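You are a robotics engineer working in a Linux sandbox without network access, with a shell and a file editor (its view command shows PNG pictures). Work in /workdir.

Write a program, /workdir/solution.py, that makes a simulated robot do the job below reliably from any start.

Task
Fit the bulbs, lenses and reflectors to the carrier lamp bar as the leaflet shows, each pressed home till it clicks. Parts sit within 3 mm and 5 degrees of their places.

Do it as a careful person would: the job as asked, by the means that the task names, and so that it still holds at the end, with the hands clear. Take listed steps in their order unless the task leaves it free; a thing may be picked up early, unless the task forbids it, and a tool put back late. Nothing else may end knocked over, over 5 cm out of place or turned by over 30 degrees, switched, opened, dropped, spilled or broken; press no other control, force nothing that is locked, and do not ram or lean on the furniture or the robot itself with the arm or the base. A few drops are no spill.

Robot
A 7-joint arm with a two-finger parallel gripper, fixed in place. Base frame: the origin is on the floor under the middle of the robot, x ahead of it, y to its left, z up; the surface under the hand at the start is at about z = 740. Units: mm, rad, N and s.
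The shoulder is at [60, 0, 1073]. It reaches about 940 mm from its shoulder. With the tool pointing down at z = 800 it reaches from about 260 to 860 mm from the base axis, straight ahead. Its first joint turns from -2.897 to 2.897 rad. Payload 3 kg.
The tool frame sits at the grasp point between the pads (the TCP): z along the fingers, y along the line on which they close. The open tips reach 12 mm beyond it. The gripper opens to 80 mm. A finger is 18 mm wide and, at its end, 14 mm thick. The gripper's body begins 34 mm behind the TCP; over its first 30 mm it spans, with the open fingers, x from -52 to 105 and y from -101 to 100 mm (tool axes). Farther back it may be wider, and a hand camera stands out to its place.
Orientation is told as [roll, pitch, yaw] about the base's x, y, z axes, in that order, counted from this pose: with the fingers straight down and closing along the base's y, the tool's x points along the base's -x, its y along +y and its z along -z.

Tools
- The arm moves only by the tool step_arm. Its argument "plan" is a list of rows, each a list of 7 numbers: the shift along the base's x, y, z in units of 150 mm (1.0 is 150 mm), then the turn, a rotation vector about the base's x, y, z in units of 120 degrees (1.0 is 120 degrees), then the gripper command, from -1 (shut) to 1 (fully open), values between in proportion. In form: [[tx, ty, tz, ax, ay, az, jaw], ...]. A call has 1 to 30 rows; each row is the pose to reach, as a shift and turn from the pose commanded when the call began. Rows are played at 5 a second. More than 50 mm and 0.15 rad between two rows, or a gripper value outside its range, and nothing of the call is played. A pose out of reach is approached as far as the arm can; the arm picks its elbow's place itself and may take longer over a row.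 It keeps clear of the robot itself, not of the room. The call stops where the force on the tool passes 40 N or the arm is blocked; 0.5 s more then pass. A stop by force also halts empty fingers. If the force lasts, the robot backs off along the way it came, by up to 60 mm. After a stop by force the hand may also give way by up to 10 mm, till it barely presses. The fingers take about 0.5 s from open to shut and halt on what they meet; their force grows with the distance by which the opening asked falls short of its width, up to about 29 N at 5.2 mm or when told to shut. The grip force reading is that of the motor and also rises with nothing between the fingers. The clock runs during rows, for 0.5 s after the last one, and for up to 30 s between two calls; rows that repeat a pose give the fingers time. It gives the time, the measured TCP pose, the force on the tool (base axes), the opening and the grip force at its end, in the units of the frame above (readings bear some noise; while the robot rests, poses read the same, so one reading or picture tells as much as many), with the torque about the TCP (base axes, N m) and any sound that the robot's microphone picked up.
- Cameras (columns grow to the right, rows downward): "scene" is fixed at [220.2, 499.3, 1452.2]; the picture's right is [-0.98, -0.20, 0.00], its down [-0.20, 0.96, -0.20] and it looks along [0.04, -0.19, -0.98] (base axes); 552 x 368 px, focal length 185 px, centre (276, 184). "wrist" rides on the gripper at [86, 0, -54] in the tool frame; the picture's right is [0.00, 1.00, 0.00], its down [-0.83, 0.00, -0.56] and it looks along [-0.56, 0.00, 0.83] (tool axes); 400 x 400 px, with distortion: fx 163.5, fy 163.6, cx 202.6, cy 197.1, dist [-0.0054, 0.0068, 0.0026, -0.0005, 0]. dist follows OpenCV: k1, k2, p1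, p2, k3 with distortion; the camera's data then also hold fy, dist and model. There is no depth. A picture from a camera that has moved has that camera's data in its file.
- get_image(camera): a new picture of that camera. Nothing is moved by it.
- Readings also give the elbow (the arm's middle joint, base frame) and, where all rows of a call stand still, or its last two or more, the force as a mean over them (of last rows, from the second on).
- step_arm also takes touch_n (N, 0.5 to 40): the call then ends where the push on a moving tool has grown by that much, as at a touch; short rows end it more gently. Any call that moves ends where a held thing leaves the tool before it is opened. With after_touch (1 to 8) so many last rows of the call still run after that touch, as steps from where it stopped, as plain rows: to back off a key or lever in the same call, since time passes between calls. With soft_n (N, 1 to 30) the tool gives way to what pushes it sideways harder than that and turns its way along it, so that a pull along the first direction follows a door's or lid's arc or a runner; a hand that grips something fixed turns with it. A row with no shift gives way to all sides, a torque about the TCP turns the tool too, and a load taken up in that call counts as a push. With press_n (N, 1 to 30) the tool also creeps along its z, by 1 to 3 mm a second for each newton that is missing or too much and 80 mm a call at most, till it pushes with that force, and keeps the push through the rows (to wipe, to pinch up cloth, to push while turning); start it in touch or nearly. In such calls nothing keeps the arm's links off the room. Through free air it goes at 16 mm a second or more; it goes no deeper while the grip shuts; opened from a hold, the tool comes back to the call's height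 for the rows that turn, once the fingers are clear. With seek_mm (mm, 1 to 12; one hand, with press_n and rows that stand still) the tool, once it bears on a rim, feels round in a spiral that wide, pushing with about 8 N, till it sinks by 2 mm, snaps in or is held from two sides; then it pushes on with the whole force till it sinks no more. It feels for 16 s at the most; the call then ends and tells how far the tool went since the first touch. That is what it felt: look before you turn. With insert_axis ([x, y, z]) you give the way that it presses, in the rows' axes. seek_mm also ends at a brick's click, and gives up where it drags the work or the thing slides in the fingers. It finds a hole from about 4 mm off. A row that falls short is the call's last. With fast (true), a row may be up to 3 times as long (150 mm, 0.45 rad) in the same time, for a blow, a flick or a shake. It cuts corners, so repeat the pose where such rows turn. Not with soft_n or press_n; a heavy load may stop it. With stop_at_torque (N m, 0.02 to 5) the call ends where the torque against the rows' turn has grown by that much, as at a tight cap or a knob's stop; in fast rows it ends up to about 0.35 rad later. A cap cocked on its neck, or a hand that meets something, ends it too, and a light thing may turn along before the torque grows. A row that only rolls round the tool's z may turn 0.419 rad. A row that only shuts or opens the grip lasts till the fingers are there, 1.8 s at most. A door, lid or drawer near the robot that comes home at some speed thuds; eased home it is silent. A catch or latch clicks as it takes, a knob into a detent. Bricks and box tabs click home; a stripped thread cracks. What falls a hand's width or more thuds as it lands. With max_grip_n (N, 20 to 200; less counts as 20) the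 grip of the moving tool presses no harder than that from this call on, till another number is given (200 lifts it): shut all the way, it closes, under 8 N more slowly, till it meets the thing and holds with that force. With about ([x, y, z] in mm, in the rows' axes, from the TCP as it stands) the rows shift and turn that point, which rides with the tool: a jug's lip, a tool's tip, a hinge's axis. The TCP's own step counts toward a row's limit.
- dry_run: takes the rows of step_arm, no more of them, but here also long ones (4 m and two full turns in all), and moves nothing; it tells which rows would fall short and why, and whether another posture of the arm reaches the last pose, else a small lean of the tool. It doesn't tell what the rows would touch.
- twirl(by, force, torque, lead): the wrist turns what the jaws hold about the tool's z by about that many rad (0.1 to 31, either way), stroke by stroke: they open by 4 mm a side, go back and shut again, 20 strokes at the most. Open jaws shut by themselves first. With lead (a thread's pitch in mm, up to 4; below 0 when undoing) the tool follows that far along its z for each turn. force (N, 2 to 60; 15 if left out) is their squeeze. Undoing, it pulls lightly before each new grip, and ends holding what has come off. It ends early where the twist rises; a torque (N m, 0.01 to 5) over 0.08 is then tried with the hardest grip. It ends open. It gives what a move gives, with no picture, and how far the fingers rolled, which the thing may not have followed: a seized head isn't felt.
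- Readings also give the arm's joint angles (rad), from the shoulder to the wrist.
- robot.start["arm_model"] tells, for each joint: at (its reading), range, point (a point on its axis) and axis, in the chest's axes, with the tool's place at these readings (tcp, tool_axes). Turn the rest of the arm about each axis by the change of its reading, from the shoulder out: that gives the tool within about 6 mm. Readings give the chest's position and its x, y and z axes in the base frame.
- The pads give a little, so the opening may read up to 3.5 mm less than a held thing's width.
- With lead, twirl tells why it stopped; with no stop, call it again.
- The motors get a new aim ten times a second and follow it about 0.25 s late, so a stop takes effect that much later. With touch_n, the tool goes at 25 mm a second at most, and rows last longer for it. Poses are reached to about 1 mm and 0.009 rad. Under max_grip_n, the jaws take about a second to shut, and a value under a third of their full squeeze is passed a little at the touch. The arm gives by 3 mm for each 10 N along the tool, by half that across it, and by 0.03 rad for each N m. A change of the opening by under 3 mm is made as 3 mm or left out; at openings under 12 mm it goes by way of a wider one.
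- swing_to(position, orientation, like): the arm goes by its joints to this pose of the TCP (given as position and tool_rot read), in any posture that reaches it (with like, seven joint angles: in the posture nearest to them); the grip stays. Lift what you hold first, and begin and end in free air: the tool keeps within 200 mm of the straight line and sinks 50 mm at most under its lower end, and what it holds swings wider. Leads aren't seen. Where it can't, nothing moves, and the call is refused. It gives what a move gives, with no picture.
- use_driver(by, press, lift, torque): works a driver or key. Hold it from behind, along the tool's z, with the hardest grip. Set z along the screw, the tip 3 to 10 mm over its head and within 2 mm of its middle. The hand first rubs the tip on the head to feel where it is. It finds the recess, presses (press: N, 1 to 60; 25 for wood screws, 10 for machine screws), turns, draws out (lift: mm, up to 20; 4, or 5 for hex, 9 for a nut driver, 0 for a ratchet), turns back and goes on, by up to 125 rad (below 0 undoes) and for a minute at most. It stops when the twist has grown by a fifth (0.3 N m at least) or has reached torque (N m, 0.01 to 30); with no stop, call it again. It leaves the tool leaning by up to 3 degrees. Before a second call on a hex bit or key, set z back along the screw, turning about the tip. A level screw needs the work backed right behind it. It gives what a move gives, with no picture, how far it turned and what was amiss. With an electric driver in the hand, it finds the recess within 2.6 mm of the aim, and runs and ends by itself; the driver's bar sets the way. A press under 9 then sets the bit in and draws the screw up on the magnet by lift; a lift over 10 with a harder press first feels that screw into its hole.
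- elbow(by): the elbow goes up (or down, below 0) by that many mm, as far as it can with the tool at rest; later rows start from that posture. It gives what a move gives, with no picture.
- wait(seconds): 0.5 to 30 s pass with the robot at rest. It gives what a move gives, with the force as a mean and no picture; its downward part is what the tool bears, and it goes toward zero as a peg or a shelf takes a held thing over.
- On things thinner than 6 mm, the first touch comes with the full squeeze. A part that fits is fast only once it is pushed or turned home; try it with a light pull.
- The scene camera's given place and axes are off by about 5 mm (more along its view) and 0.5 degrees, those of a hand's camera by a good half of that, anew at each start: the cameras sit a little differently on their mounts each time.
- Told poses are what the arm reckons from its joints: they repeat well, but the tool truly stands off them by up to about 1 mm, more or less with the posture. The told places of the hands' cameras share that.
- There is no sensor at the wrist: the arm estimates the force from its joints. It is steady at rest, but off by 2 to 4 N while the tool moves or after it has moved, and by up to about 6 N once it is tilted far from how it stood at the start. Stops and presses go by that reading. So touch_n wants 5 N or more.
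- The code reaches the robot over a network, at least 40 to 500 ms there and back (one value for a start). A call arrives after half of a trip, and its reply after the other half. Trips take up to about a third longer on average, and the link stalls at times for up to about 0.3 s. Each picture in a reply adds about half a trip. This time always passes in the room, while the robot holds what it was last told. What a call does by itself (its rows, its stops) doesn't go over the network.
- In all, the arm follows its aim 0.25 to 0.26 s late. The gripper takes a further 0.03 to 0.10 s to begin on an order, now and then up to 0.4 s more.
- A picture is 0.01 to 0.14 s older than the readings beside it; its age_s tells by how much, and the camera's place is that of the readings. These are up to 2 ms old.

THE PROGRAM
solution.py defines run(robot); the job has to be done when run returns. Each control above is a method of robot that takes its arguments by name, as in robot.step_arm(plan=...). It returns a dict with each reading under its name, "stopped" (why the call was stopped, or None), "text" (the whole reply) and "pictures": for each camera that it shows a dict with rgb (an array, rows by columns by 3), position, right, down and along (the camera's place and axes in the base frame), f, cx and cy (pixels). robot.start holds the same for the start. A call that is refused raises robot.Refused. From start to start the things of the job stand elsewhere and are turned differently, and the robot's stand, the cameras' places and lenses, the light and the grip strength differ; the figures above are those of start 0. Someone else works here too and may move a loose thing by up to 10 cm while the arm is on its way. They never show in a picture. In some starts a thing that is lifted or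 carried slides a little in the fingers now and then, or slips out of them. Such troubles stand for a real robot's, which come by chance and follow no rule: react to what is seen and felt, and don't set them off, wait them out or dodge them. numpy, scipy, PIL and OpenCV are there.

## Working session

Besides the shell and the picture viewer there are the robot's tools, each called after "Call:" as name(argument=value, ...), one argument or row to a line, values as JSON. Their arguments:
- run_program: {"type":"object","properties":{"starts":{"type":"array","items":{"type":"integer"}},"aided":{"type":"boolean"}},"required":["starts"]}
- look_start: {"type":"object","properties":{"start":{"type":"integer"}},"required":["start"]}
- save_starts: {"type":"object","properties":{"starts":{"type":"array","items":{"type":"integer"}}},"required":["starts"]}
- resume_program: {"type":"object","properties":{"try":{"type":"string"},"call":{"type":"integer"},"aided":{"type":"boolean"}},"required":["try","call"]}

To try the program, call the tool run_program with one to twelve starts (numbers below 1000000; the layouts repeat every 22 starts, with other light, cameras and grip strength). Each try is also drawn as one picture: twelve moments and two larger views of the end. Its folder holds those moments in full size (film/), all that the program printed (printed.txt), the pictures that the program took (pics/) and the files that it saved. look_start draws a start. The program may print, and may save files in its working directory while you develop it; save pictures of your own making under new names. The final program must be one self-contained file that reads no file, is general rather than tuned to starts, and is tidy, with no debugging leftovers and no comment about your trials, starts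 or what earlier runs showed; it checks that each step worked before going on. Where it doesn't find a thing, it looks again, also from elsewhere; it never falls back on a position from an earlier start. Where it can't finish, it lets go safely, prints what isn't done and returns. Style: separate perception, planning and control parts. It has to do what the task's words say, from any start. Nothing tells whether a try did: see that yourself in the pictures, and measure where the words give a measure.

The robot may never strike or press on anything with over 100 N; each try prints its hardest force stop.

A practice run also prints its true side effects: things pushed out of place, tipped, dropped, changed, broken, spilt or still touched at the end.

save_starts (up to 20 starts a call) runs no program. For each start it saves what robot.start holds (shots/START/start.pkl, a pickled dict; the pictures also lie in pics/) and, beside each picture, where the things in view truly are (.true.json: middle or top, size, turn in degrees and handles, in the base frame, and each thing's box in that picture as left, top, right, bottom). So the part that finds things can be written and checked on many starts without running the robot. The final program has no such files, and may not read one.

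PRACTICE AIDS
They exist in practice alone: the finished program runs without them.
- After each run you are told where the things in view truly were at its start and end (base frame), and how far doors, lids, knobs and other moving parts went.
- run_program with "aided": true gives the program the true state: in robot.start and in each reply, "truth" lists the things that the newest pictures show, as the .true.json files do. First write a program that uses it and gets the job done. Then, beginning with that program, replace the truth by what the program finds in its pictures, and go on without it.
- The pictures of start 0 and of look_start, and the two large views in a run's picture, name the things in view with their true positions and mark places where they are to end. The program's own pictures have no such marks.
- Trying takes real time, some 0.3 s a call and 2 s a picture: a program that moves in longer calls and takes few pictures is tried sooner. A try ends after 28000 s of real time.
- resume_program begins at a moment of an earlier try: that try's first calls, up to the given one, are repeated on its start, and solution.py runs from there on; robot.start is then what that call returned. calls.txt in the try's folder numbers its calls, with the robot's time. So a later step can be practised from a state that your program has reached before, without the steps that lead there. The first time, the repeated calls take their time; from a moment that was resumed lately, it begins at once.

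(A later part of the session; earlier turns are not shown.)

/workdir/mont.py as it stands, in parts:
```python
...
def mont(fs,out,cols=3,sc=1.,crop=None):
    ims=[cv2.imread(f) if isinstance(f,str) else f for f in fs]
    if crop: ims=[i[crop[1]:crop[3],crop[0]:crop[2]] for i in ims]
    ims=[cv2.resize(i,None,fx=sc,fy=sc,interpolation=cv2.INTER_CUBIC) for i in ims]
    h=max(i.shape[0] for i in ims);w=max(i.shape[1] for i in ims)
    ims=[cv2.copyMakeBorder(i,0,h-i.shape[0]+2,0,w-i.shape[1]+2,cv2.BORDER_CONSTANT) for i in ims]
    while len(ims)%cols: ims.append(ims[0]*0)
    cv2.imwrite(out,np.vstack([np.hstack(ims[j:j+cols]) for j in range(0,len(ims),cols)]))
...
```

```bash
cd /workdir && cat dev/base.py dev/kin.py dev/e7.py
```

```text
import numpy as np, cv2, time, pickle
from scipy.spatial.transform import Rotation as Rot
R0=np.diag([-1.,1.,-1.])
def rot_of(rpy): return Rot.from_euler('xyz',rpy).as_matrix()@R0
def rpy_of(R): return Rot.from_matrix(R@R0).as_euler('xyz')
def rz(a): return Rot.from_rotvec([0,0,a]).as_matrix()
def ry(a): return Rot.from_rotvec([0,a,0]).as_matrix()
def rx(a): return Rot.from_rotvec([a,0,0]).as_matrix()
def tool(yaw,pitch=0.): return rz(yaw)@ry(pitch)@R0
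CAM=np.array([86.,0,-54])
LOG=[]
class Arm:
    def __init__(s,robot):
        s.r=robot; s.take(robot.start); s.sync(); s.jaw=min(1,s.last['gripper_width']/40-1); s.n=0
    def take(s,d):
        s.last=d; s.mp=np.array(d['position'],float); s.mR=rot_of(d['tool_rot']); return d
    def sync(s): s.p=s.mp.copy(); s.R=s.mR.copy()
    def move(s,p=None,R=None,width=None,step=40,turn=.13,hold=0,**kw):
        p=s.p if p is None else np.array(p,float); R=s.R if R is None else R
        if width is not None: s.jaw=width/40-1
        while True:
            dp=p-s.p; w=Rot.from_matrix(R@s.R.T).as_rotvec()
            n=max(1,int(np.ceil(max(np.linalg.norm(dp)/step,np.linalg.norm(w)/turn))))
            m=min(n,30-hold)
            rows=[[*(dp*k/n/150),*(w*k/n/np.radians(120)),s.jaw] for k in range(1,m+1)]
            if m==n: rows+=[rows[-1]]*hold
            t=time.time()
            d=s.take(s.r.step_arm(plan=[[float(x) for x in r] for r in rows],**kw))
            if d['stopped']: s.sync(); break
            s.p=s.p+dp*m/n; s.R=Rot.from_rotvec(w*m/n).as_matrix()@s.R
            if m==n: break
        return d
    def show(s,tag=''):
        d=s.last; print(tag,'t',d['time_s'],'p',d['position'],'err',np.round(s.mp-s.p,1),'rerr',np.round(Rot.from_matrix(s.mR@s.R.T).as_rotvec(),3),'F',d['wrist_force'],'M',d['moment'],'w',d['gripper_width'],d['grasp_force'],'q',d['joint angles'],'stop',d['stopped'],[ (k,v) for k,v in d.items() if 'sound' in k or 'hear' in k])
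    def pic(s,tag,cam='wrist'):
        d=s.r.get_image(camera=cam); c=dict(d['pictures'][cam]); c['tag']=tag; c['p']=s.mp; c['R']=s.mR; c['truth']=d.get('truth'); c['width']=s.last['gripper_width']
        pickle.dump(c,open(f'p_{s.n:03d}_{tag}.pkl','wb')); cv2.imwrite(f'p_{s.n:03d}_{tag}.png',c['rgb'][...,::-1]); s.n+=1
        return c
STD={'stopped','text','time_s','position','tool_rot','wrist_force','moment','gripper_width','grasp_force','joint angles','elbow',"joints allow a turn about the tool's z of",'chest position','chest axes','truth','pictures'}
def brief(a,tag=''):
    d=a.last; print(tag,'p',d['position'],'e',np.round(a.mp-a.p,1).tolist(),'F',d['wrist_force'],'w',d['gripper_width'],d['grasp_force'],(d['stopped'] or '')[:90],{k:v for k,v in d.items() if k not in STD and k!='mean force' and not k.startswith('stop')} or '')
def truth(c,name,near):
    t=[x for x in c['truth'] if name in x['name']]
    if t: x=min(t,key=lambda x:np.linalg.norm(np.array(x['centre'][:2])-near[:2])); print('   truth',x['name'],x['centre'],x['yaw'],x['tilt'],x['foot_top_z'])
Z=np.array([0,0,1.])
def hd(a): return np.array([np.cos(a),np.sin(a),0])
BO=np.array([382.55,533.48,740]); BY=np.radians(-48.3)
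def barp(u,v,z): return BO+u*hd(BY)+v*hd(BY+np.pi/2)+z*Z
class Kin:
    def __init__(s,start):
        m=start['arm_model']; o=np.array(start['chest position']); A=np.array(start['chest axes']).T
        s.at=np.array(m['at']); s.lo,s.hi=np.array(m['range']).T
        s.pt=np.array(m['point'])@A.T+o; ax=np.array(m['axis'])@A.T; s.ax=ax/np.linalg.norm(ax,axis=1)[:,None]
        s.tcp=A@np.array(m['tcp'])+o; s.R=Rot.from_matrix(A@np.array(m['tool_axes']).T).as_matrix()
        s.K=np.array([np.cross(np.eye(3),a) for a in s.ax]); s.K2=s.K@s.K
    def fk(s,q):
        q=np.atleast_2d(q); n=len(q); R=np.tile(np.eye(3),(n,1,1)); t=np.zeros((n,3)); P=np.empty((n,7,3)); A=np.empty((n,7,3))
        for j in range(7):
            P[:,j]=R@s.pt[j]+t; A[:,j]=R@s.ax[j]; d=(q[:,j]-s.at[j])[:,None,None]
            R=R@(np.eye(3)+np.sin(d)*s.K[j]+(1-np.cos(d))*s.K2[j]); t=P[:,j]-R@s.pt[j]
        return R@s.tcp+t,R@s.R,P,A
    def ik(s,p,R,q0,it=60,pull=.15):
        q=np.atleast_2d(q0).astype(float).copy(); mid=(s.lo+s.hi)/2; half=(s.hi-s.lo)/2
        for k in range(it):
            pp,RR,P,A=s.fk(q)
            e=np.c_[(p-pp)/300,Rot.from_matrix(R@RR.transpose(0,2,1)).as_rotvec()]
            J=np.concatenate([np.cross(A,pp[:,None]-P)/300,A],2).transpose(0,2,1)
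            Ji=J.transpose(0,2,1)@np.linalg.inv(J@J.transpose(0,2,1)+1e-3*np.eye(6))
            dq=(Ji@e[...,None])[...,0]
            if k<it-10:
                x=(q-mid)/half; g=-pull*(x**7*3+x*np.array([0,0,1,0,.2,0,0]))
                dq+=g-(Ji@(J@g[...,None]))[...,0]
            dq/=np.maximum(1,np.abs(dq).max(1)/.35)[:,None]
            q=np.clip(q+dq,s.lo+.02,s.hi-.02)
        return q,np.linalg.norm(e,axis=1)
    def best(s,p,R):
        az=np.arctan2(p[1],p[0]-60)
        q0=np.array([[az,.4,0,2,q5,1,q7] for q7 in(-2.8,-.8,1.2) for q5 in (-1.5,0,1.5)])
        q,e=s.ik(p,R,q0); m=np.minimum(q-s.lo,s.hi-q).min(1)
        i=np.argmin(e*100-np.minimum(m,.4)+.1*abs(q[:,2])+.1*abs(q[:,4])); return q[i],e[i],m[i]
def swing(a,k,p,R):
    q,e,m=k.best(np.array(p,float),R)
    d=a.take(a.r.swing_to(position=[float(x) for x in p],orientation=[float(x) for x in rpy_of(R)],like=[float(x) for x in q]))
    a.p=np.array(p,float); a.R=R
    print('swing e %.4f margin %.2f'%(e,m),'dq',np.round(np.array(d['joint angles'])-q,2),'t',d['time_s'],d['stopped'],'err',np.round(a.mp-a.p,1),'fk',np.round(k.fk(np.array(d['joint angles']))[0][0]-a.mp,1))
    return d
def run(robot):
    a=Arm(robot); k=Kin(robot.start)
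    T=robot.start['truth']; b=[x for x in T if 'carrier' in x['name']][0]
    c=np.array([*b['centre'][:2],740.]); y=np.radians(b['yaw']); V=hd(y+np.pi/2)
    if V@c<0: y+=np.pi; V=-V
    U=hd(y); v=np.arctan2(V[1],V[0]); al=np.array([-.5625,0,.8268])
    def go(p,R):
        q,e,m=k.best(np.array(p,float),R)
        if e>.003: print('skip'); return False
        try: a.take(robot.swing_to(position=[float(x) for x in p],orientation=[float(x) for x in rpy_of(R)],like=[float(x) for x in q])); a.sync(); return True
        except robot.Refused as e: print(e); return False
    def look(t,yaw,pitch,dist,tag):
        R=tool(yaw,np.radians(pitch)); p=np.array(t)-R@al*dist-R@CAM
        if go(p,R): a.pic(tag)
    a.move(a.p+Z*40)
    for u in (-360,-120,120,360):
        g=c+U*u-V*110; g[:2]*=min(1,640/np.linalg.norm(g[:2])); p=g+Z*290
        if go(p,tool(v-u/360*.25,np.radians(18))): a.pic('survey')
    t=c+Z*24
    look(t+U*200,v,-28,230,'cal'); look(t+U*120,v-1.4,5,190,'cal'); look(t,v,30,190,'cal'); look(t-U*120,v+1.4,5,190,'cal'); look(t-U*200,v,-28,230,'cal')
    seen=set()
    for x in sorted(T,key=lambda x:np.dot(x['centre'],U)):
        p=np.array(x['centre'])
        if x['name'] in seen or not any(n in x['name'] for n in('bulb','lens','refl')) or 'block' in x['name'] or p@V>c@V+20 or np.hypot(*p[:2])>720: continue
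        seen.add(x['name']); look([*p[:2],750],np.arctan2(p[1],p[0]),15,195,'near')
```

```bash
cd /workdir && cat cam.py fitbar.py lay.py mont.py col.py
```

```text
import numpy as np,cv2,pickle
def proj(c,P):
    P=np.asarray(P,float); X=(P-c['position'])@np.array([c['right'],c['down'],c['along']]).T
    x=X[...,0]/X[...,2]; y=X[...,1]/X[...,2]
    if 'dist' in c:
        k1,k2,p1,p2,k3=c['dist']; r=x*x+y*y; f=1+k1*r+k2*r*r+k3*r**3
        x,y=x*f+2*p1*x*y+p2*(r+2*x*x),y*f+p1*(r+2*y*y)+2*p2*x*y
    return np.stack([c['cx']+c['f']*x,c['cy']+c.get('fy',c['f'])*y],-1)
def rect(c,o,U,V,ur,vr,s):
    u=np.arange(ur[0],ur[1],1/s);v=np.arange(vr[0],vr[1],1/s)[::-1]
    P=np.array(o)+u[None,:,None]*U+v[:,None,None]*V
    m=proj(c,P).astype(np.float32); return cv2.remap(np.ascontiguousarray(c['rgb'][...,::-1]),m[...,0],m[...,1],cv2.INTER_CUBIC)
def grid(im,ur,vr,s,d=20):
    im=im.copy()
    for u in range(-(-ur[0]//d)*d,ur[1],d):
        x=int((u-ur[0])*s); im[:,x]=im[:,x]//2+[0,100,0]; cv2.putText(im,str(u),(x+2,12),0,.4,(0,255,255))
    for v in range(-(-vr[0]//d)*d,vr[1],d):
        y=min(im.shape[0]-1,int((vr[1]-v)*s)); im[y]=im[y]//2+[0,100,0]; cv2.putText(im,str(v),(2,y-2),0,.4,(0,255,255))
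    return im
def load(f): return pickle.load(open(f,'rb'))
import numpy as np,cv2,glob,sys
from scipy.spatial.transform import Rotation as Rot
from scipy.optimize import least_squares
from scipy.ndimage import map_coordinates
from cam import *
def rz(a): return Rot.from_rotvec([0,0,a]).as_matrix()
def corr(c,h):
    R=np.array([c['right'],c['down'],c['along']]).T; R2=R@Rot.from_rotvec(h[3:6]/200).as_matrix()
    d=dict(c); d['position']=c['position']+R@h[:3]; d['right'],d['down'],d['along']=R2.T; return d
def seg(a,b,n,m=.08): 
    t=np.linspace(m,1-m,n)[:,None]; return np.array(a)*(1-t)+np.array(b)*t
G0=dict(zt=22,lu=72,lv=25,lv0=0,zp=28,pv=6,pw=24.5,a0=232,a1=281,r0=129,r1=216,zs=38,sr=8,s1=150,s2=195,s3=257,sv=6,su=97,stv=2,stz=30,str=5,bw=42,bl=290,zb=20)
K=list(G0)
def model(g,cam):
    out=[]
    def rectangle(u0,u1,v0,v1,z,pol,tag,zn=None):
        C=np.array([[u0,v0,z],[u1,v0,z],[u1,v1,z],[u0,v1,z]],float)
        for i in range(4):
            a,b=C[i],C[(i+1)%4]; t=(b-a)/np.linalg.norm(b-a); n=np.array([t[1],-t[0],0])
            P=seg(a,b,14); vis=((cam-P)@n<0) if tag!='label' else np.ones(14,bool)
            out.append((P,np.tile(n,(14,1)),np.full(14,pol),vis,[tag]*14))
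    rectangle(-g['lu'],g['lu'],g['lv0']-g['lv'],g['lv0']+g['lv'],g['zt'],1,'label')
    for s in (-1,1):
        for a,b in (('a0','a1'),('r0','r1')):
            u=sorted([s*g[a],s*g[b]]); rectangle(*u,g['pv']-g['pw'],g['pv']+g['pw'],g['zp'],1,'plate')
        for u,v,r,z0,z1,pol,tag in [(s*g[k],g['sv'],g['sr'],g['zp'],g['zs'],-1,'sock') for k in('s1','s2','s3')]+[(s*g['su'],g['stv'],g['str'],g['stz'],g['stz'],1,'stud')]:
            a=np.arange(16)*np.pi/8; n=np.c_[np.cos(a),np.sin(a),0*a]; P=n*r+[u,v,0]; near=(n@(cam-[u,v,0]))>r
            P[:,2]=np.where(near,z0,z1); out.append((P,n,np.full(16,pol),~near if tag=='stud' else np.ones(16,bool),[tag]*16))
    rectangle(-g['bl'],g['bl'],-g['bw'],g['bw'],g['zb'],-1,'body')
    return [np.concatenate(x) for x in zip(*out)]
def measure(c,P,N,pol,r):
    im=cv2.GaussianBlur(c['rgb'].astype(np.float32).mean(2),(0,0),.6)
    T=np.cross(N,[0,0,1.]); p=proj(c,P); t=proj(c,P+T*.1)-p; t/=np.linalg.norm(t,axis=1)[:,None]; n=np.c_[t[:,1],-t[:,0]]; n*=np.sign(((proj(c,P+N*.1)-p)*n).sum(1))[:,None]
    s=np.arange(-r-1,r+1.01,.25); q=p[:,None]+s[None,:,None]*n[:,None]
    pr=sum(map_coordinates(im,[(q+k*t[:,None])[...,1],(q+k*t[:,None])[...,0]],order=1) for k in(-1,0,1))/3
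    gr=(pr[:,:-8]-pr[:,8:])*pol[:,None]; s=s[4:-4]; i=gr.argmax(1); mx=gr.max(1)
    w=np.maximum(gr-.6*mx[:,None],0)*(abs(s[None]-s[i][:,None])<2); d=(w*s).sum(1)/(w.sum(1)+1e-9)
    ok=(mx>10)&(i>0)&(i<len(s)-1)&(p[:,0]>8)&(p[:,0]<392)&(p[:,1]>8)&(p[:,1]<232)&((P-c['position'])@c['along']>30)
    return p+d[:,None]*n,n,ok
def fit(cs,pose,free=K,G=G0,h0=np.zeros(6)):
    nv=len(cs); x=np.r_[pose,h0,[G[k] for k in free],0,np.zeros(3*nv)]; nf=len(free)
    def un(x):
        g=dict(G); g.update(zip(free,x[9:9+nf])); R=rz(x[2]/200); o=np.array([x[0],x[1],740]); vs=[]
        for i,c in enumerate(cs):
            d=corr(c,x[3:9]); d['position']=d['position']+x[10+nf+3*i:13+nf+3*i]; vs.append(d)
        return g,R,o,vs
    for r in (7,5,3,2,2):
        g,R,o,vs=un(x); M=[]
        for c in vs:
            cam=R.T@(c['position']-o); P,N,pol,vis,tag=model(g,cam); m,n,ok=measure(c,P@R.T+o,N@R.T,pol,r); M.append((cam,m,n,ok&vis,pol,tag))
        def res(x,det=False):
            g,R,o,vs=un(x); E=[]
            for c,(cam,m,n,ok,pol,tag) in zip(vs,M):
                P=model(g,cam)[0]; E.append((((proj(c,P@R.T+o)-m)*n).sum(1)+pol*x[9+nf])[ok])
            if det: return E
            return np.r_[np.concatenate(E),x[10+nf:]*1.,(x[9:9+nf]-[G[k] for k in free])*.03]
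        x=least_squares(res,x,loss='cauchy',f_scale=max(.3,r/6),max_nfev=8).x
    E=res(x,True); g=un(x)[0]
    print('pose',x[:2].round(2),np.degrees(x[2]/200).round(2),'he',x[3:9].round(2),'bleed',x[9+nf].round(2)); print({k:round(float(g[k]),2) for k in free}); print(x[10+nf:].reshape(-1,3).round(1).tolist())
    for t in('label','plate','sock','stud','body'):
        e=np.concatenate([e[m[5][m[3]]==t] for e,m in zip(E,M)]); print(t,len(e),np.median(abs(e)).round(2),end='; ')
    return x,un(x)
if __name__=='__main__':
    cs=[load(f) for f in sorted(glob.glob('runs/006_start2/p_*bar.pkl')+glob.glob('runs/006_start2/p_*stud.pkl'))]
    fit(cs,[382,533,np.radians(-48)*200],h0=np.array([-2.,0,0,0,0,0]))
import json,pickle,numpy as np
def things(i):
    t=json.load(open(f'shots/{i}/pics/000_scene.true.json'))['things']
    t2=json.load(open(f'shots/{i}/pics/000_wrist.true.json'))['things']
    for x in t2:
        if not any(y['name']==x['name'] and y['centre']==x['centre'] for y in t): t.append(x)
    return t
if __name__=='__main__':
  for i in list(range(10,25))+[32]:
    t=things(i)
    b=[x for x in t if x['name'].startswith('carrier')][0]
    a=np.radians([x for x in t if 'block' in x['name']][0]['yaw']); U=np.array([np.cos(a),np.sin(a)]);V=np.array([-U[1],U[0]])
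    if V@b['centre'][:2]<0:U,V=-U,-V
    uv=lambda c:(round(U@c[:2]),round(V@c[:2]))
    print(i,'tab',round(np.degrees(a)),'bar',uv(b['centre']),b['yaw'],'blocks',[uv(x['centre']) for x in t if 'block' in x['name']], 'other',[(x['name'],uv(x['centre']),x['size'],x['yaw']) for x in t if not any(k in x['name'] for k in('bulb','lens','refl','carrier'))])
    print('     ',' '.join(f"{x['name'].split()[0][:2]}{x['name'].split()[1][:1]}{uv(x['centre'])}r{np.hypot(*x['centre'][:2]):.0f}" for x in t if 'block' not in x['name'] and 'carr' not in x['name'] and ' ' in x['name']))
  for i in range(40):
    for x in things(i):
        if x['tilt'] not in (0,89,91) or x['name']=='leaflet': print(i,x)
import sys,cv2,numpy as np
def mont(fs,out,cols=3,sc=1.,crop=None):
    ims=[cv2.imread(f) if isinstance(f,str) else f for f in fs]
    if crop: ims=[i[crop[1]:crop[3],crop[0]:crop[2]] for i in ims]
    ims=[cv2.resize(i,None,fx=sc,fy=sc,interpolation=cv2.INTER_CUBIC) for i in ims]
    h=max(i.shape[0] for i in ims);w=max(i.shape[1] for i in ims)
    ims=[cv2.copyMakeBorder(i,0,h-i.shape[0]+2,0,w-i.shape[1]+2,cv2.BORDER_CONSTANT) for i in ims]
    while len(ims)%cols: ims.append(ims[0]*0)
    cv2.imwrite(out,np.vstack([np.hstack(ims[j:j+cols]) for j in range(0,len(ims),cols)]))
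if __name__=='__main__':
    mont(sys.argv[4:],sys.argv[1],int(sys.argv[2]),float(sys.argv[3]))
from cam import *
import glob
for d in sorted(glob.glob('runs/01[01]_start*')):
    fs=sorted(glob.glob(d+'/p_*.pkl'))
    if not fs: continue
    out={}
    for f in fs:
        c=load(f); im=c['rgb'].astype(float)+4
        L=np.dstack([np.log(im[...,0]/im[...,1]),np.log(im[...,1]/im[...,2]),np.log(im.mean(2))])
        b=[x for x in c['truth'] if 'carrier' in x['name']]
        if 'survey' not in f: continue
        w=(L[...,1]>.2)&(L[...,1]<.8)&(L[...,0]>.03)&(L[...,0]<.45); wood=np.median(L[w],0); out.setdefault('wood',[]).append(wood)
        for x in c['truth']:
            p=np.array(x['centre'],float); n=x['name']
            if n=='leaflet': continue
            if 'carrier' in n: p[2]=764; a=np.radians(x['yaw']); p[:2]+=20*np.array([-np.sin(a),np.cos(a)]); n='label'
            if 'block' in n: a=np.radians(x['yaw']); p[:2]+=22*np.array([np.cos(a),np.sin(a)]); p[2]=754
            u,v=proj(c,p).round().astype(int)
            if 5<u<395 and 5<v<230:
                P=L[v-1:v+2,u-1:u+2].reshape(-1,3)
                if 'bulb' in n and 'block' not in n:
                    P=L[v-4:v+5,u-4:u+5].reshape(-1,3); P=P[np.argsort(-(P[:,2]*1+(P[:,1]+P[:,0])*(1 if 'amber' in n else -1)))[:12]]
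                out.setdefault(n,[]).append(np.median(P,0)-wood)
    print(d[8:].ljust(9),' '.join('%s%s'%(k[:7],np.median(out[k],0).round(2).tolist()) for k in('wood','label','large bulb','amber bulb','amber lens','red lens','bulb block') if k in out).replace(', ',','))
```

```bash
cd /workdir && cat dev/e4.py dev/e5.py dev/e6.py && python lay.py | head -80 && ls runs/011_start13 && cat shots/0/pics/000_wrist.true.json | head -c 2500
```

```text
def run(robot):
    a=Arm(robot); k=Kin(robot.start)
    y=np.radians(45)
    for pit in (0,45):
        swing(a,k,[250,530,850],tool(y,np.radians(pit))); a.move([250,530,765],width=30,hold=2); brief(a)
        a.move([250,530,745],step=1,touch_n=5); brief(a,'touch%d'%pit); a.move([250,530,850])
    R=tool(y,np.radians(45)); c=np.array([323,450,756.5])+hd(y)*8
    a.move(c+Z*40,R,width=40,hold=2); a.pic('amb'); a.move(c+Z*15); a.pic('amb'); a.move(c,hold=2); brief(a); a.pic('amb')
    a.move(width=0,hold=2); brief(a,'grip'); a.pic('grip')
    a.move(c+Z*100); brief(a); truth(a.pic('lift'),'amber b',c)
    y=BY+np.pi/2; R=tool(y,np.radians(-45)); s=barp(-255,0,38)
    t=s+Z*27-hd(y)*7
    swing(a,k,t+Z*80,R); brief(a); truth(a.pic('turned'),'amber b',s)
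    a.move(t+Z*4,hold=2); a.move(a.p+(t+Z*4-a.mp)*.7,hold=2); brief(a); truth(a.pic('above'),'amber b',s)
    for i in range(14):
        a.move(a.p-Z*1.5,hold=2); brief(a)
        if i%3==2: truth(a.pic('in'),'amber b',s)
        if a.last['wrist_force'][2]>30 or a.last['stopped']: break
    a.move(width=40,hold=2); brief(a); truth(a.pic('open'),'amber b',s)
    a.move(a.p+Z*40-hd(y)*20); truth(a.pic('open'),'amber b',s)
def run(robot):
    a=Arm(robot); k=Kin(robot.start)
    for pit,z0,y,xy in ((48,775,100,(60,700)),(55,785,100,(60,700)),(62,790,100,(60,700)),(-25,775,135,(90,790)),(-40,795,135,(90,790)),(-50,810,135,(90,790))):
        xy=barp(-100,-110,0)[:2] if pit>0 else barp(-200,-110,0)[:2]; y=-48.3 if pit>0 else 131.7
        if pit>0: xy=barp(-330,110,0)[:2]; y=131.7
        else: xy=barp(-430,110,0)[:2]; y=131.7
        if pit>0: xy=barp(200,110,0)[:2]; y=-48.3
        else: xy=barp(330,90,0)[:2]; y=-48.3
        try: swing(a,k,[*xy,880],tool(np.radians(y),np.radians(pit)))
        except robot.Refused as e: print(e); continue
        a.move([*xy,z0+30],width=30,hold=1)
        a.move([*xy,745],step=3,touch_n=6); brief(a,'touch%d'%pit); a.move([*xy,900])
    y=np.radians(60); R=tool(y,np.radians(48)); c=np.array([161,561,757])+hd(y)*7
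    swing(a,k,c+Z*110,R)
    a.move(c+Z*40,R,width=40,hold=2); a.pic('b'); a.move(c,step=4,touch_n=6); brief(a); a.pic('b')
    a.move(width=0,hold=2); brief(a,'grip'); a.pic('grip')
    a.move(c+Z*100); brief(a); truth(a.pic('lift'),'large b',c)
    y=BY+np.pi/2; R=tool(y,np.radians(-42)); s=barp(-196,0,38)
    t=s+Z*26-hd(y)*7.5
    swing(a,k,t+Z*80,R); brief(a); truth(a.pic('turned'),'large b',s); print(s)
    a.move(t+Z*4,hold=2); brief(a); truth(a.pic('above'),'large b',s)
    for i in range(14):
        a.move(a.p-Z*1.5,hold=2); brief(a)
        if i%3==2: truth(a.pic('in'),'large b',s)
        if a.last['wrist_force'][2]>28 or a.last['stopped']: break
    a.move(width=30,hold=2); brief(a); truth(a.pic('open'),'large b',s)
    a.move(a.p+Z*40-hd(y)*20); truth(a.pic('open'),'large b',s)
def run(robot):
    a=Arm(robot); k=Kin(robot.start)
    def fit(name,c,yaw,gz,u,ty,off,seek):
        c=np.array([*c,740+gz]); R=tool(np.radians(yaw))
        swing(a,k,[*c[:2],900],R); a.move([*c[:2],830],width=80,hold=2); a.pic('pre'); a.move(c,step=4,touch_n=6); brief(a)
        a.move(width=0,hold=2); brief(a,'grip'); a.pic('grip'); a.move([*c[:2],900]); truth(a.pic('lift'),name,c)
        t=barp(u+off[0],off[1],24+gz); swing(a,k,[*t[:2],900],tool(BY+ty)); a.move(t+Z*12,hold=2); truth(a.pic('above'),name,t); print('target',barp(u,0,24+gz).round(1))
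        a.move(t-Z*5,step=2,touch_n=5); brief(a,'touch'); truth(a.pic('touch'),name,t)
        if seek:
            t0=a.last['time_s']; d=a.move(press_n=25,seek_mm=4,hold=2); brief(a,'seek %.1f'%(d['time_s']-t0)); a.sync()
        else:
          for i in range(8):
            a.move(a.p-Z*2,hold=2); brief(a)
            if a.last['wrist_force'][2]>28 or a.last['stopped'] or 'heard' in a.last: break
        truth(a.pic('in'),name,t)
        a.move(width=70,hold=2); a.move(a.p+Z*70); truth(a.pic('open'),name,t); a.move([*a.p[:2],900])
    fit('amber l',(28,713),69,32,-255,np.pi,(0,0),0)
    fit('red l',(-23,614),56,32,-174,np.pi,(2,1.5),1)
    fit('refl',(75,433),80,14,-96,np.pi,(0,0),0)
    fit('amber l',(657,218),48,32,255,0,(1.2,0),0)
    fit('refl',(551,0),0,14,96,0,(2,2),1)
10 tab -90 bar (100, 683) -90.0 blocks [(0, 553), (200, 553)] other []
      smb(-192, 766)r790 lab(108, 491)r503 amb(5, 605)r605 smb(135, 753)r765 lab(-22, 770)r770 ror(-30, 485)r486 rel(-224, 529)r574 aml(-303, 701)r764 ror(457, 644)r790 rel(201, 475)r516 aml(307, 888)r940
11 tab -45 bar (227, 614) -48.0 blocks [(100, 503), (300, 503)] other [('leaflet', (243, 910), [420.0, 193.0, 265.0], -53.0)]
      smb(-231, 580)r624 lab(368, 434)r569 amb(250, 723)r765 smb(134, 740)r752 lab(153, 426)r453 amb(239, 430)r492 ror(-177, 738)r759 rel(-92, 477)r485 aml(-112, 637)r647 ror(607, 707)r932 rel(623, 525)r815 aml(414, 730)r839
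12 tab -45 bar (100, 683) -45.0 blocks [(199, 553)] other []
      smb(-164, 778)r795 lab(387, 484)r620 amb(-38, 793)r794 smb(180, 475)r508 lab(239, 878)r910 amb(91, 485)r493 ror(-180, 463)r497 rel(-206, 571)r608 aml(-332, 680)r756 ror(462, 554)r721 rel(513, 763)r919 aml(358, 580)r681
13 tab -45 bar (-1, 633) -45.0 blocks [(-100, 503), (100, 503)] other []
      smb(-129, 559)r574 lab(122, 426)r443 amb(-78, 431)r438 smb(325, 430)r539 lab(241, 535)r587 amb(70, 421)r427 ror(-256, 484)r547 rel(-436, 645)r778 aml(-288, 805)r855 ror(206, 726)r755 rel(429, 849)r951 aml(402, 732)r835
14 tab -45 bar (49, 683) -45.0 blocks [(-49, 553)] other []
      smb(-216, 564)r604 lab(-19, 609)r609 amb(187, 600)r629 lab(-4, 791)r791 amb(354, 512)r622 ror(-251, 800)r838 rel(-125, 477)r493 aml(-303, 645)r712 ror(333, 589)r677 rel(488, 689)r844 aml(320, 866)r924
15 tab -45 bar (0, 634) -45.0 blocks [(-100, 503)] other []
      smb(6, 505)r505 lab(-98, 441)r451 amb(-226, 465)r516 smb(325, 675)r749 lab(302, 425)r521 amb(182, 547)r577 ror(-460, 504)r683 rel(-314, 484)r577 aml(-371, 704)r796 ror(290, 503)r581 rel(94, 418)r428 aml(462, 680)r822
16 tab -45 bar (91, 651) -45.0 blocks [(0, 503)] other []
      smb(315, 445)r546 lab(-45, 559)r561 amb(-294, 687)r748 smb(44, 727)r728 lab(16, 448)r448 amb(107, 569)r579 ror(-321, 793)r856 rel(-156, 532)r555 aml(-264, 571)r629 ror(470, 443)r645 rel(504, 576)r766 aml(501, 709)r869
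17 tab -45 bar (77, 630) 136.0 blocks [(0, 503), (200, 503)] other [('leaflet', (229, 882), [420.0, 193.0, 265.0], -56.0)]
      smb(-112, 862)r869 lab(98, 534)r543 smb(176, 435)r469 lab(-18, 419)r420 amb(92, 433)r442 ror(-229, 860)r890 rel(-302, 554)r631 aml(-84, 432)r440 ror(362, 494)r612 rel(460, 468)r656 aml(465, 644)r794
18 tab -45 bar (118, 650) 132.0 blocks [(0, 503), (200, 503)] other []
      smb(87, 421)r430 lab(293, 539)r613 amb(182, 441)r477 lab(353, 482)r597 amb(282, 424)r509 ror(-226, 619)r659 rel(-206, 480)r522 aml(-322, 625)r703 ror(576, 593)r826 rel(554, 719)r908 aml(433, 506)r666
19 tab -45 bar (61, 672) -46.0 blocks [(-50, 554), (150, 553)] other []
      smb(-292, 682)r742 lab(-206, 482)r525 amb(-325, 626)r706 smb(132, 495)r512 lab(54, 549)r551 amb(-107, 482)r494 ror(-398, 783)r878 rel(-325, 501)r597 aml(-412, 600)r728 ror(402, 766)r865 rel(435, 603)r744 aml(313, 564)r645
20 tab -45 bar (-70, 600) -45.0 blocks [(50, 453), (-150, 453)] other []
      smb(-76, 691)r695 lab(19, 515)r516 amb(59, 380)r385 lab(208, 386)r438 amb(285, 740)r793 ror(-528, 569)r777 rel(-336, 449)r561 aml(-457, 438)r633 ror(246, 478)r538 rel(303, 400)r502 aml(392, 518)r649
21 tab -45 bar (-47, 636) -44.0 blocks [(100, 503), (-100, 503)] other []
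      smb(192, 556)r589 lab(210, 733)r763 amb(195, 484)r522 smb(-116, 714)r724 lab(92, 559)r566 amb(-169, 548)r573 ror(-453, 648)r790 rel(-296, 527)r604 aml(-228, 426)r483 ror(368, 448)r580 rel(314, 544)r629 aml(357, 678)r766
22 tab -45 bar (-150, 583) -45.0 blocks [(-250, 453), (-50, 453)] other []
      smb(-157, 508)r531 lab(21, 671)r671 amb(-312, 672)r741 smb(-123, 662)r673 lab(-269, 373)r460 amb(88, 692)r698 ror(-557, 561)r791 rel(-540, 444)r699 aml(-471, 727)r866 ror(165, 442)r472 rel(311, 668)r736 aml(138, 831)r842
23 tab -45 bar (-69, 632) 136.0 blocks [(-150, 453), (50, 453)] other []
      smb(-185, 396)r437 lab(-88, 368)r378 amb(-159, 532)r556 smb(95, 517)r526 lab(42, 537)r538 amb(217, 371)r430 ror(-429, 764)r877 rel(-292, 432)r521 aml(-414, 538)r679 ror(313, 556)r638 rel(389, 444)r590 aml(405, 687)r797
24 tab -45 bar (-107, 647) -48.0 blocks [(50, 453), (-150, 453)] other [('leaflet', (-30, 861), [420.0, 193.0, 265.0], -52.0)]
      smb(-33, 390)r392 lab(-283, 511)r584 amb(-18, 511)r512 smb(-97, 375)r388 lab(305, 508)r593 amb(-90, 547)r554 ror(-253, 359)r439 rel(-450, 418)r614 aml(-484, 524)r714 ror(390, 390)r551 rel(213, 535)r576 aml(310, 619)r692
32 tab -90 bar (100, 683) -90.0 blocks [(0, 553), (200, 553)] other []
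      smb(-192, 766)r790 lab(108, 491)r503 amb(5, 605)r605 smb(135, 753)r765 lab(-22, 770)r770 amb(300, 801)r855 ror(-30, 485)r486 rel(-224, 529)r574 aml(-303, 701)r764 ror(457, 644)r790 rel(201, 475)r516 aml(307, 888)r940
11 {'name': 'leaflet', 'centre': [815.0, 472.0, 873.0], 'size': [420.0, 193.0, 265.0], 'yaw': -53.0, 'tilt': 0, 'foot_top_z': [740.0, 1005.0], 'box': [226, 146, 317, 228]}
17 {'name': 'leaflet', 'centre': [786.0, 462.0, 873.0], 'size': [420.0, 193.0, 265.0], 'yaw': -56.0, 'tilt': 0, 'foot_top_z': [740.0, 1005.0], 'box': [453, 133, 552, 275]}
24 {'name': 'leaflet', 'centre': [587.0, 630.0, 873.0], 'size': [420.0, 193.0, 265.0], 'yaw': -52.0, 'tilt': 0, 'foot_top_z': [740.0, 1005.0], 'box': [68, 179, 274, 368]}
30 {'name': 'leaflet', 'centre': [604.0, 584.0, 873.0], 'size': [420.0, 193.0, 265.0], 'yaw': -50.0, 'tilt': 0, 'foot_top_z': [740.0, 1005.0], 'box': [320, 118, 423, 214]}
calls.txt
film
film.png
p_000_survey.pkl
p_000_survey.png
p_001_survey.pkl
p_001_survey.png
p_002_survey.pkl
p_002_survey.png
p_003_survey.pkl
p_003_survey.png
p_004_cal.pkl
p_004_cal.png
p_005_cal.pkl
p_005_cal.png
p_006_cal.pkl
p_006_cal.png
p_007_cal.pkl
p_007_cal.png
p_008_cal.pkl
p_008_cal.png
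p_009_near.pkl
p_009_near.png
p_010_near.pkl
p_010_near.png
p_011_near.pkl
p_011_near.png
p_012_near.pkl
p_012_near.png
pics
printed.txt
solution.py
{"time_s": 0.0, "things": [{"name": "carrier lamp bar", "centre": [306.0, 518.0, 759.0], "size": [580.0, 84.0, 38.0], "yaw": -45.0, "tilt": 0, "foot_top_z": [740.0, 778.0], "box": [239, -12, 413, 163]}, {"name": "large bulb", "centre": [489.0, 460.0, 749.0], "size": [19.0, 19.0, 38.0], "yaw": 68.0, "tilt": 91, "foot_top_z": [738.0, 761.0], "box": [307, 133, 325, 149]}, {"name": "amber bulb", "centre": [255.0, 696.0, 750.0], "size": [19.0, 19.0, 38.0], "yaw": -8.0, "tilt": 91, "foot_top_z": [738.0, 761.0]}, {"name": "small bulb", "centre": [381.0, 555.0, 747.0], "size": [14.0, 14.0, 30.0], "yaw": 21.0, "tilt": 89, "foot_top_z": [740.0, 754.0], "box": [382, 73, 396, 92]}, {"name": "large bulb", "centre": [74.0, 454.0, 749.0], "size": [19.0, 19.0, 38.0], "yaw": 174.0, "tilt": 91, "foot_top_z": [738.0, 761.0]}, {"name": "amber bulb", "centre": [553.0, 427.0, 749.0], "size": [19.0, 19.0, 38.0], "yaw": 74.0, "tilt": 91, "foot_top_z": [740.0, 759.0], "box": [286, 163, 300, 172]}, {"name": "round reflector", "centre": [3.0, 791.0, 746.0], "size": [52.0, 52.0, 12.0], "yaw": -26.0, "tilt": 0, "foot_top_z": [740.0, 752.0]}, {"name": "red lens", "centre": [-68.0, 696.0, 765.0], "size": [92.0, 54.0, 50.0], "yaw": 37.0, "tilt": 0, "foot_top_z": [740.0, 790.0]}, {"name": "amber lens", "centre": [181.0, 847.0, 765.0], "size": [54.0, 54.0, 50.0], "yaw": -119.0, "tilt": 0, "foot_top_z": [740.0, 790.0]}, {"name": "round reflector", "centre": [429.0, 196.0, 746.0], "size": [52.0, 52.0, 12.0], "yaw": -117.0, "tilt": 0, "foot_top_z": [740.0, 752.0], "box": [186, 96, 212, 125]}, {"name": "red lens", "centre": [692.0, 252.0, 765.0], "size": [92.0,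 54.0, 50.0], "yaw": 73.0, "tilt": 0, "foot_top_z": [740.0, 790.0], "box": [202, 198, 239, 229]}, {"name": "amber lens", "centre": [685.0, 490.0, 765.0], "size": [54.0, 54.0, 50.0], "yaw": -8.0, "tilt": 0, "foot_top_z": [740.0, 790.0], "box": [286, 199, 321, 226]}, {"name": "bulb block", "centre": [285.0, 356.0, 747.0], "size": [136.0, 40.0, 14.0], "yaw": -45.0, "tilt": 0, "foot_top_z": [740.0, 754.0], "box": [255, -7, 332, 60]}]}
```

View /workdir/v/b.png

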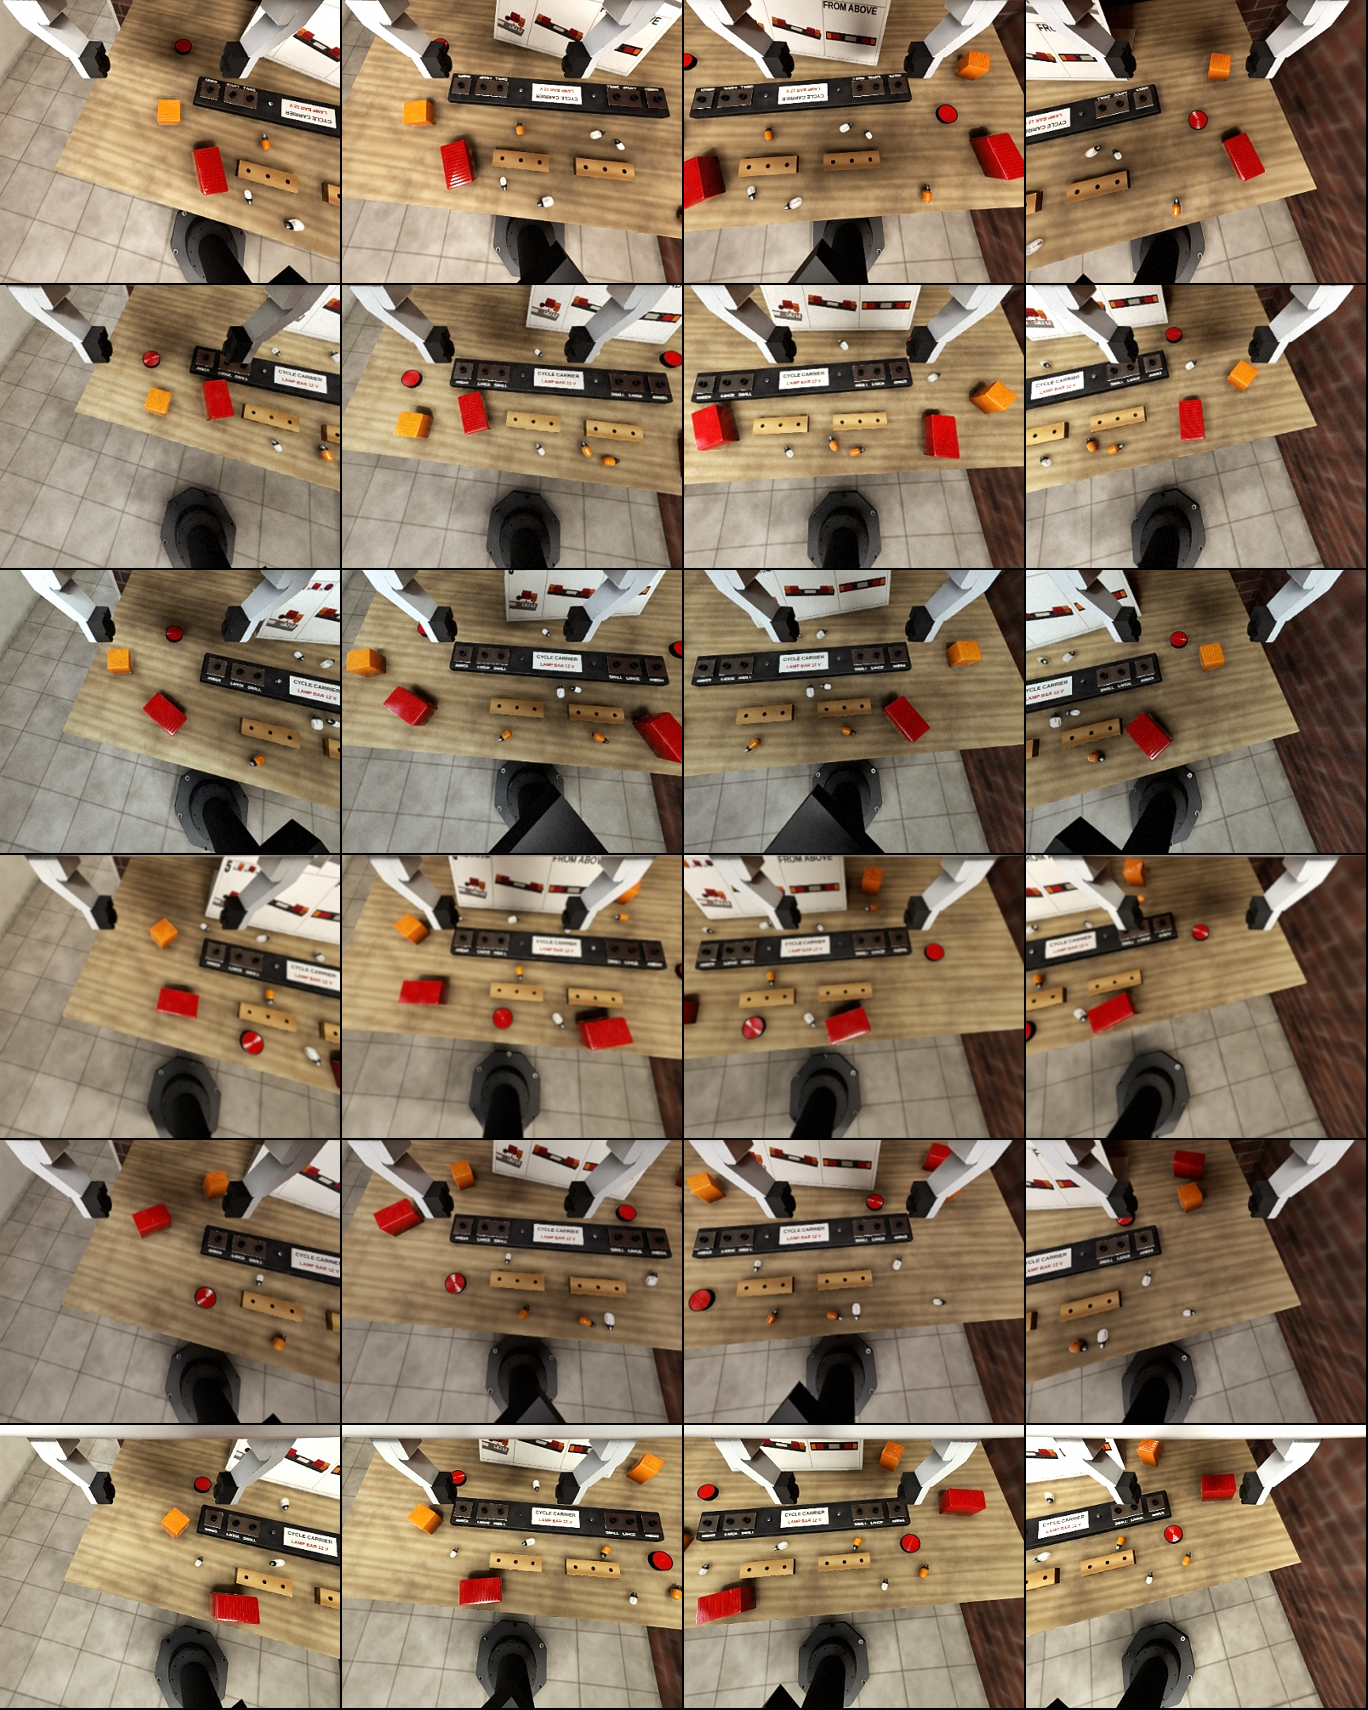

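View /workdir/start0/pics/000_scene.png

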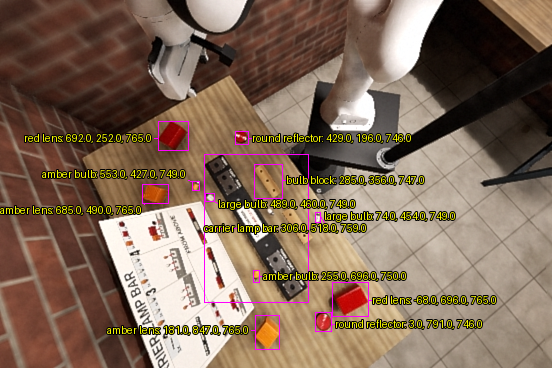

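```bash
cd /workdir && ls runs/008_start2/*.png runs/009_start2/*.png runs/007_start2/*.png | tr '\n' ' '; python mont.py v/a.png 4 1 runs/011_start13/p_*near.png runs/011_start4/p_*near.png runs/011_start17/p_*near.png; python - <<'E'
from mont import *
import glob
fs=sorted(glob.glob('runs/008_start2/p_*.png'))[:12]
print(fs)
mont(fs,'v/b.png',4,2,(100,150,300,350))
E
```

```text
runs/007_start2/film.png runs/007_start2/p_000_amb.png runs/007_start2/p_001_amb.png runs/007_start2/p_002_amb.png runs/007_start2/p_003_grip.png runs/007_start2/p_004_lift.png runs/007_start2/p_005_turned.png runs/007_start2/p_006_above.png runs/007_start2/p_007_in.png runs/007_start2/p_008_in.png runs/007_start2/p_009_in.png runs/007_start2/p_010_in.png runs/007_start2/p_011_open.png runs/007_start2/p_012_open.png runs/008_start2/film.png runs/008_start2/p_000_b.png runs/008_start2/p_001_b.png runs/008_start2/p_002_grip.png runs/008_start2/p_003_lift.png runs/008_start2/p_004_turned.png runs/008_start2/p_005_above.png runs/008_start2/p_006_in.png runs/008_start2/p_007_in.png runs/008_start2/p_008_in.png runs/008_start2/p_009_in.png runs/008_start2/p_010_open.png runs/008_start2/p_011_open.png runs/009_start2/film.png runs/009_start2/p_000_pre.png runs/009_start2/p_001_grip.png runs/009_start2/p_002_lift.png runs/009_start2/p_003_above.png runs/009_start2/p_004_touch.png runs/009_start2/p_005_in.png runs/009_start2/p_006_open.png runs/009_start2/p_007_pre.png runs/009_start2/p_008_grip.png runs/009_start2/p_009_lift.png runs/009_start2/p_010_above.png runs/009_start2/p_011_touch.png runs/009_start2/p_012_in.png runs/009_start2/p_013_open.png runs/009_start2/p_014_pre.png runs/009_start2/p_015_grip.png runs/009_start2/p_016_lift.png runs/009_start2/p_017_above.png runs/009_start2/p_018_touch.png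 runs/009_start2/p_019_in.png runs/009_start2/p_020_open.png runs/009_start2/p_021_pre.png runs/009_start2/p_022_grip.png runs/009_start2/p_023_lift.png runs/009_start2/p_024_above.png runs/009_start2/p_025_touch.png runs/009_start2/p_026_in.png runs/009_start2/p_027_open.png runs/009_start2/p_028_pre.png runs/009_start2/p_029_grip.png runs/009_start2/p_030_lift.png runs/009_start2/p_031_above.png runs/009_start2/p_032_touch.png runs/009_start2/p_033_in.png runs/009_start2/p_034_open.png ['runs/008_start2/p_000_b.png', 'runs/008_start2/p_001_b.png', 'runs/008_start2/p_002_grip.png', 'runs/008_start2/p_003_lift.png', 'runs/008_start2/p_004_turned.png', 'runs/008_start2/p_005_above.png', 'runs/008_start2/p_006_in.png', 'runs/008_start2/p_007_in.png', 'runs/008_start2/p_008_in.png', 'runs/008_start2/p_009_in.png', 'runs/008_start2/p_010_open.png', 'runs/008_start2/p_011_open.png']
```

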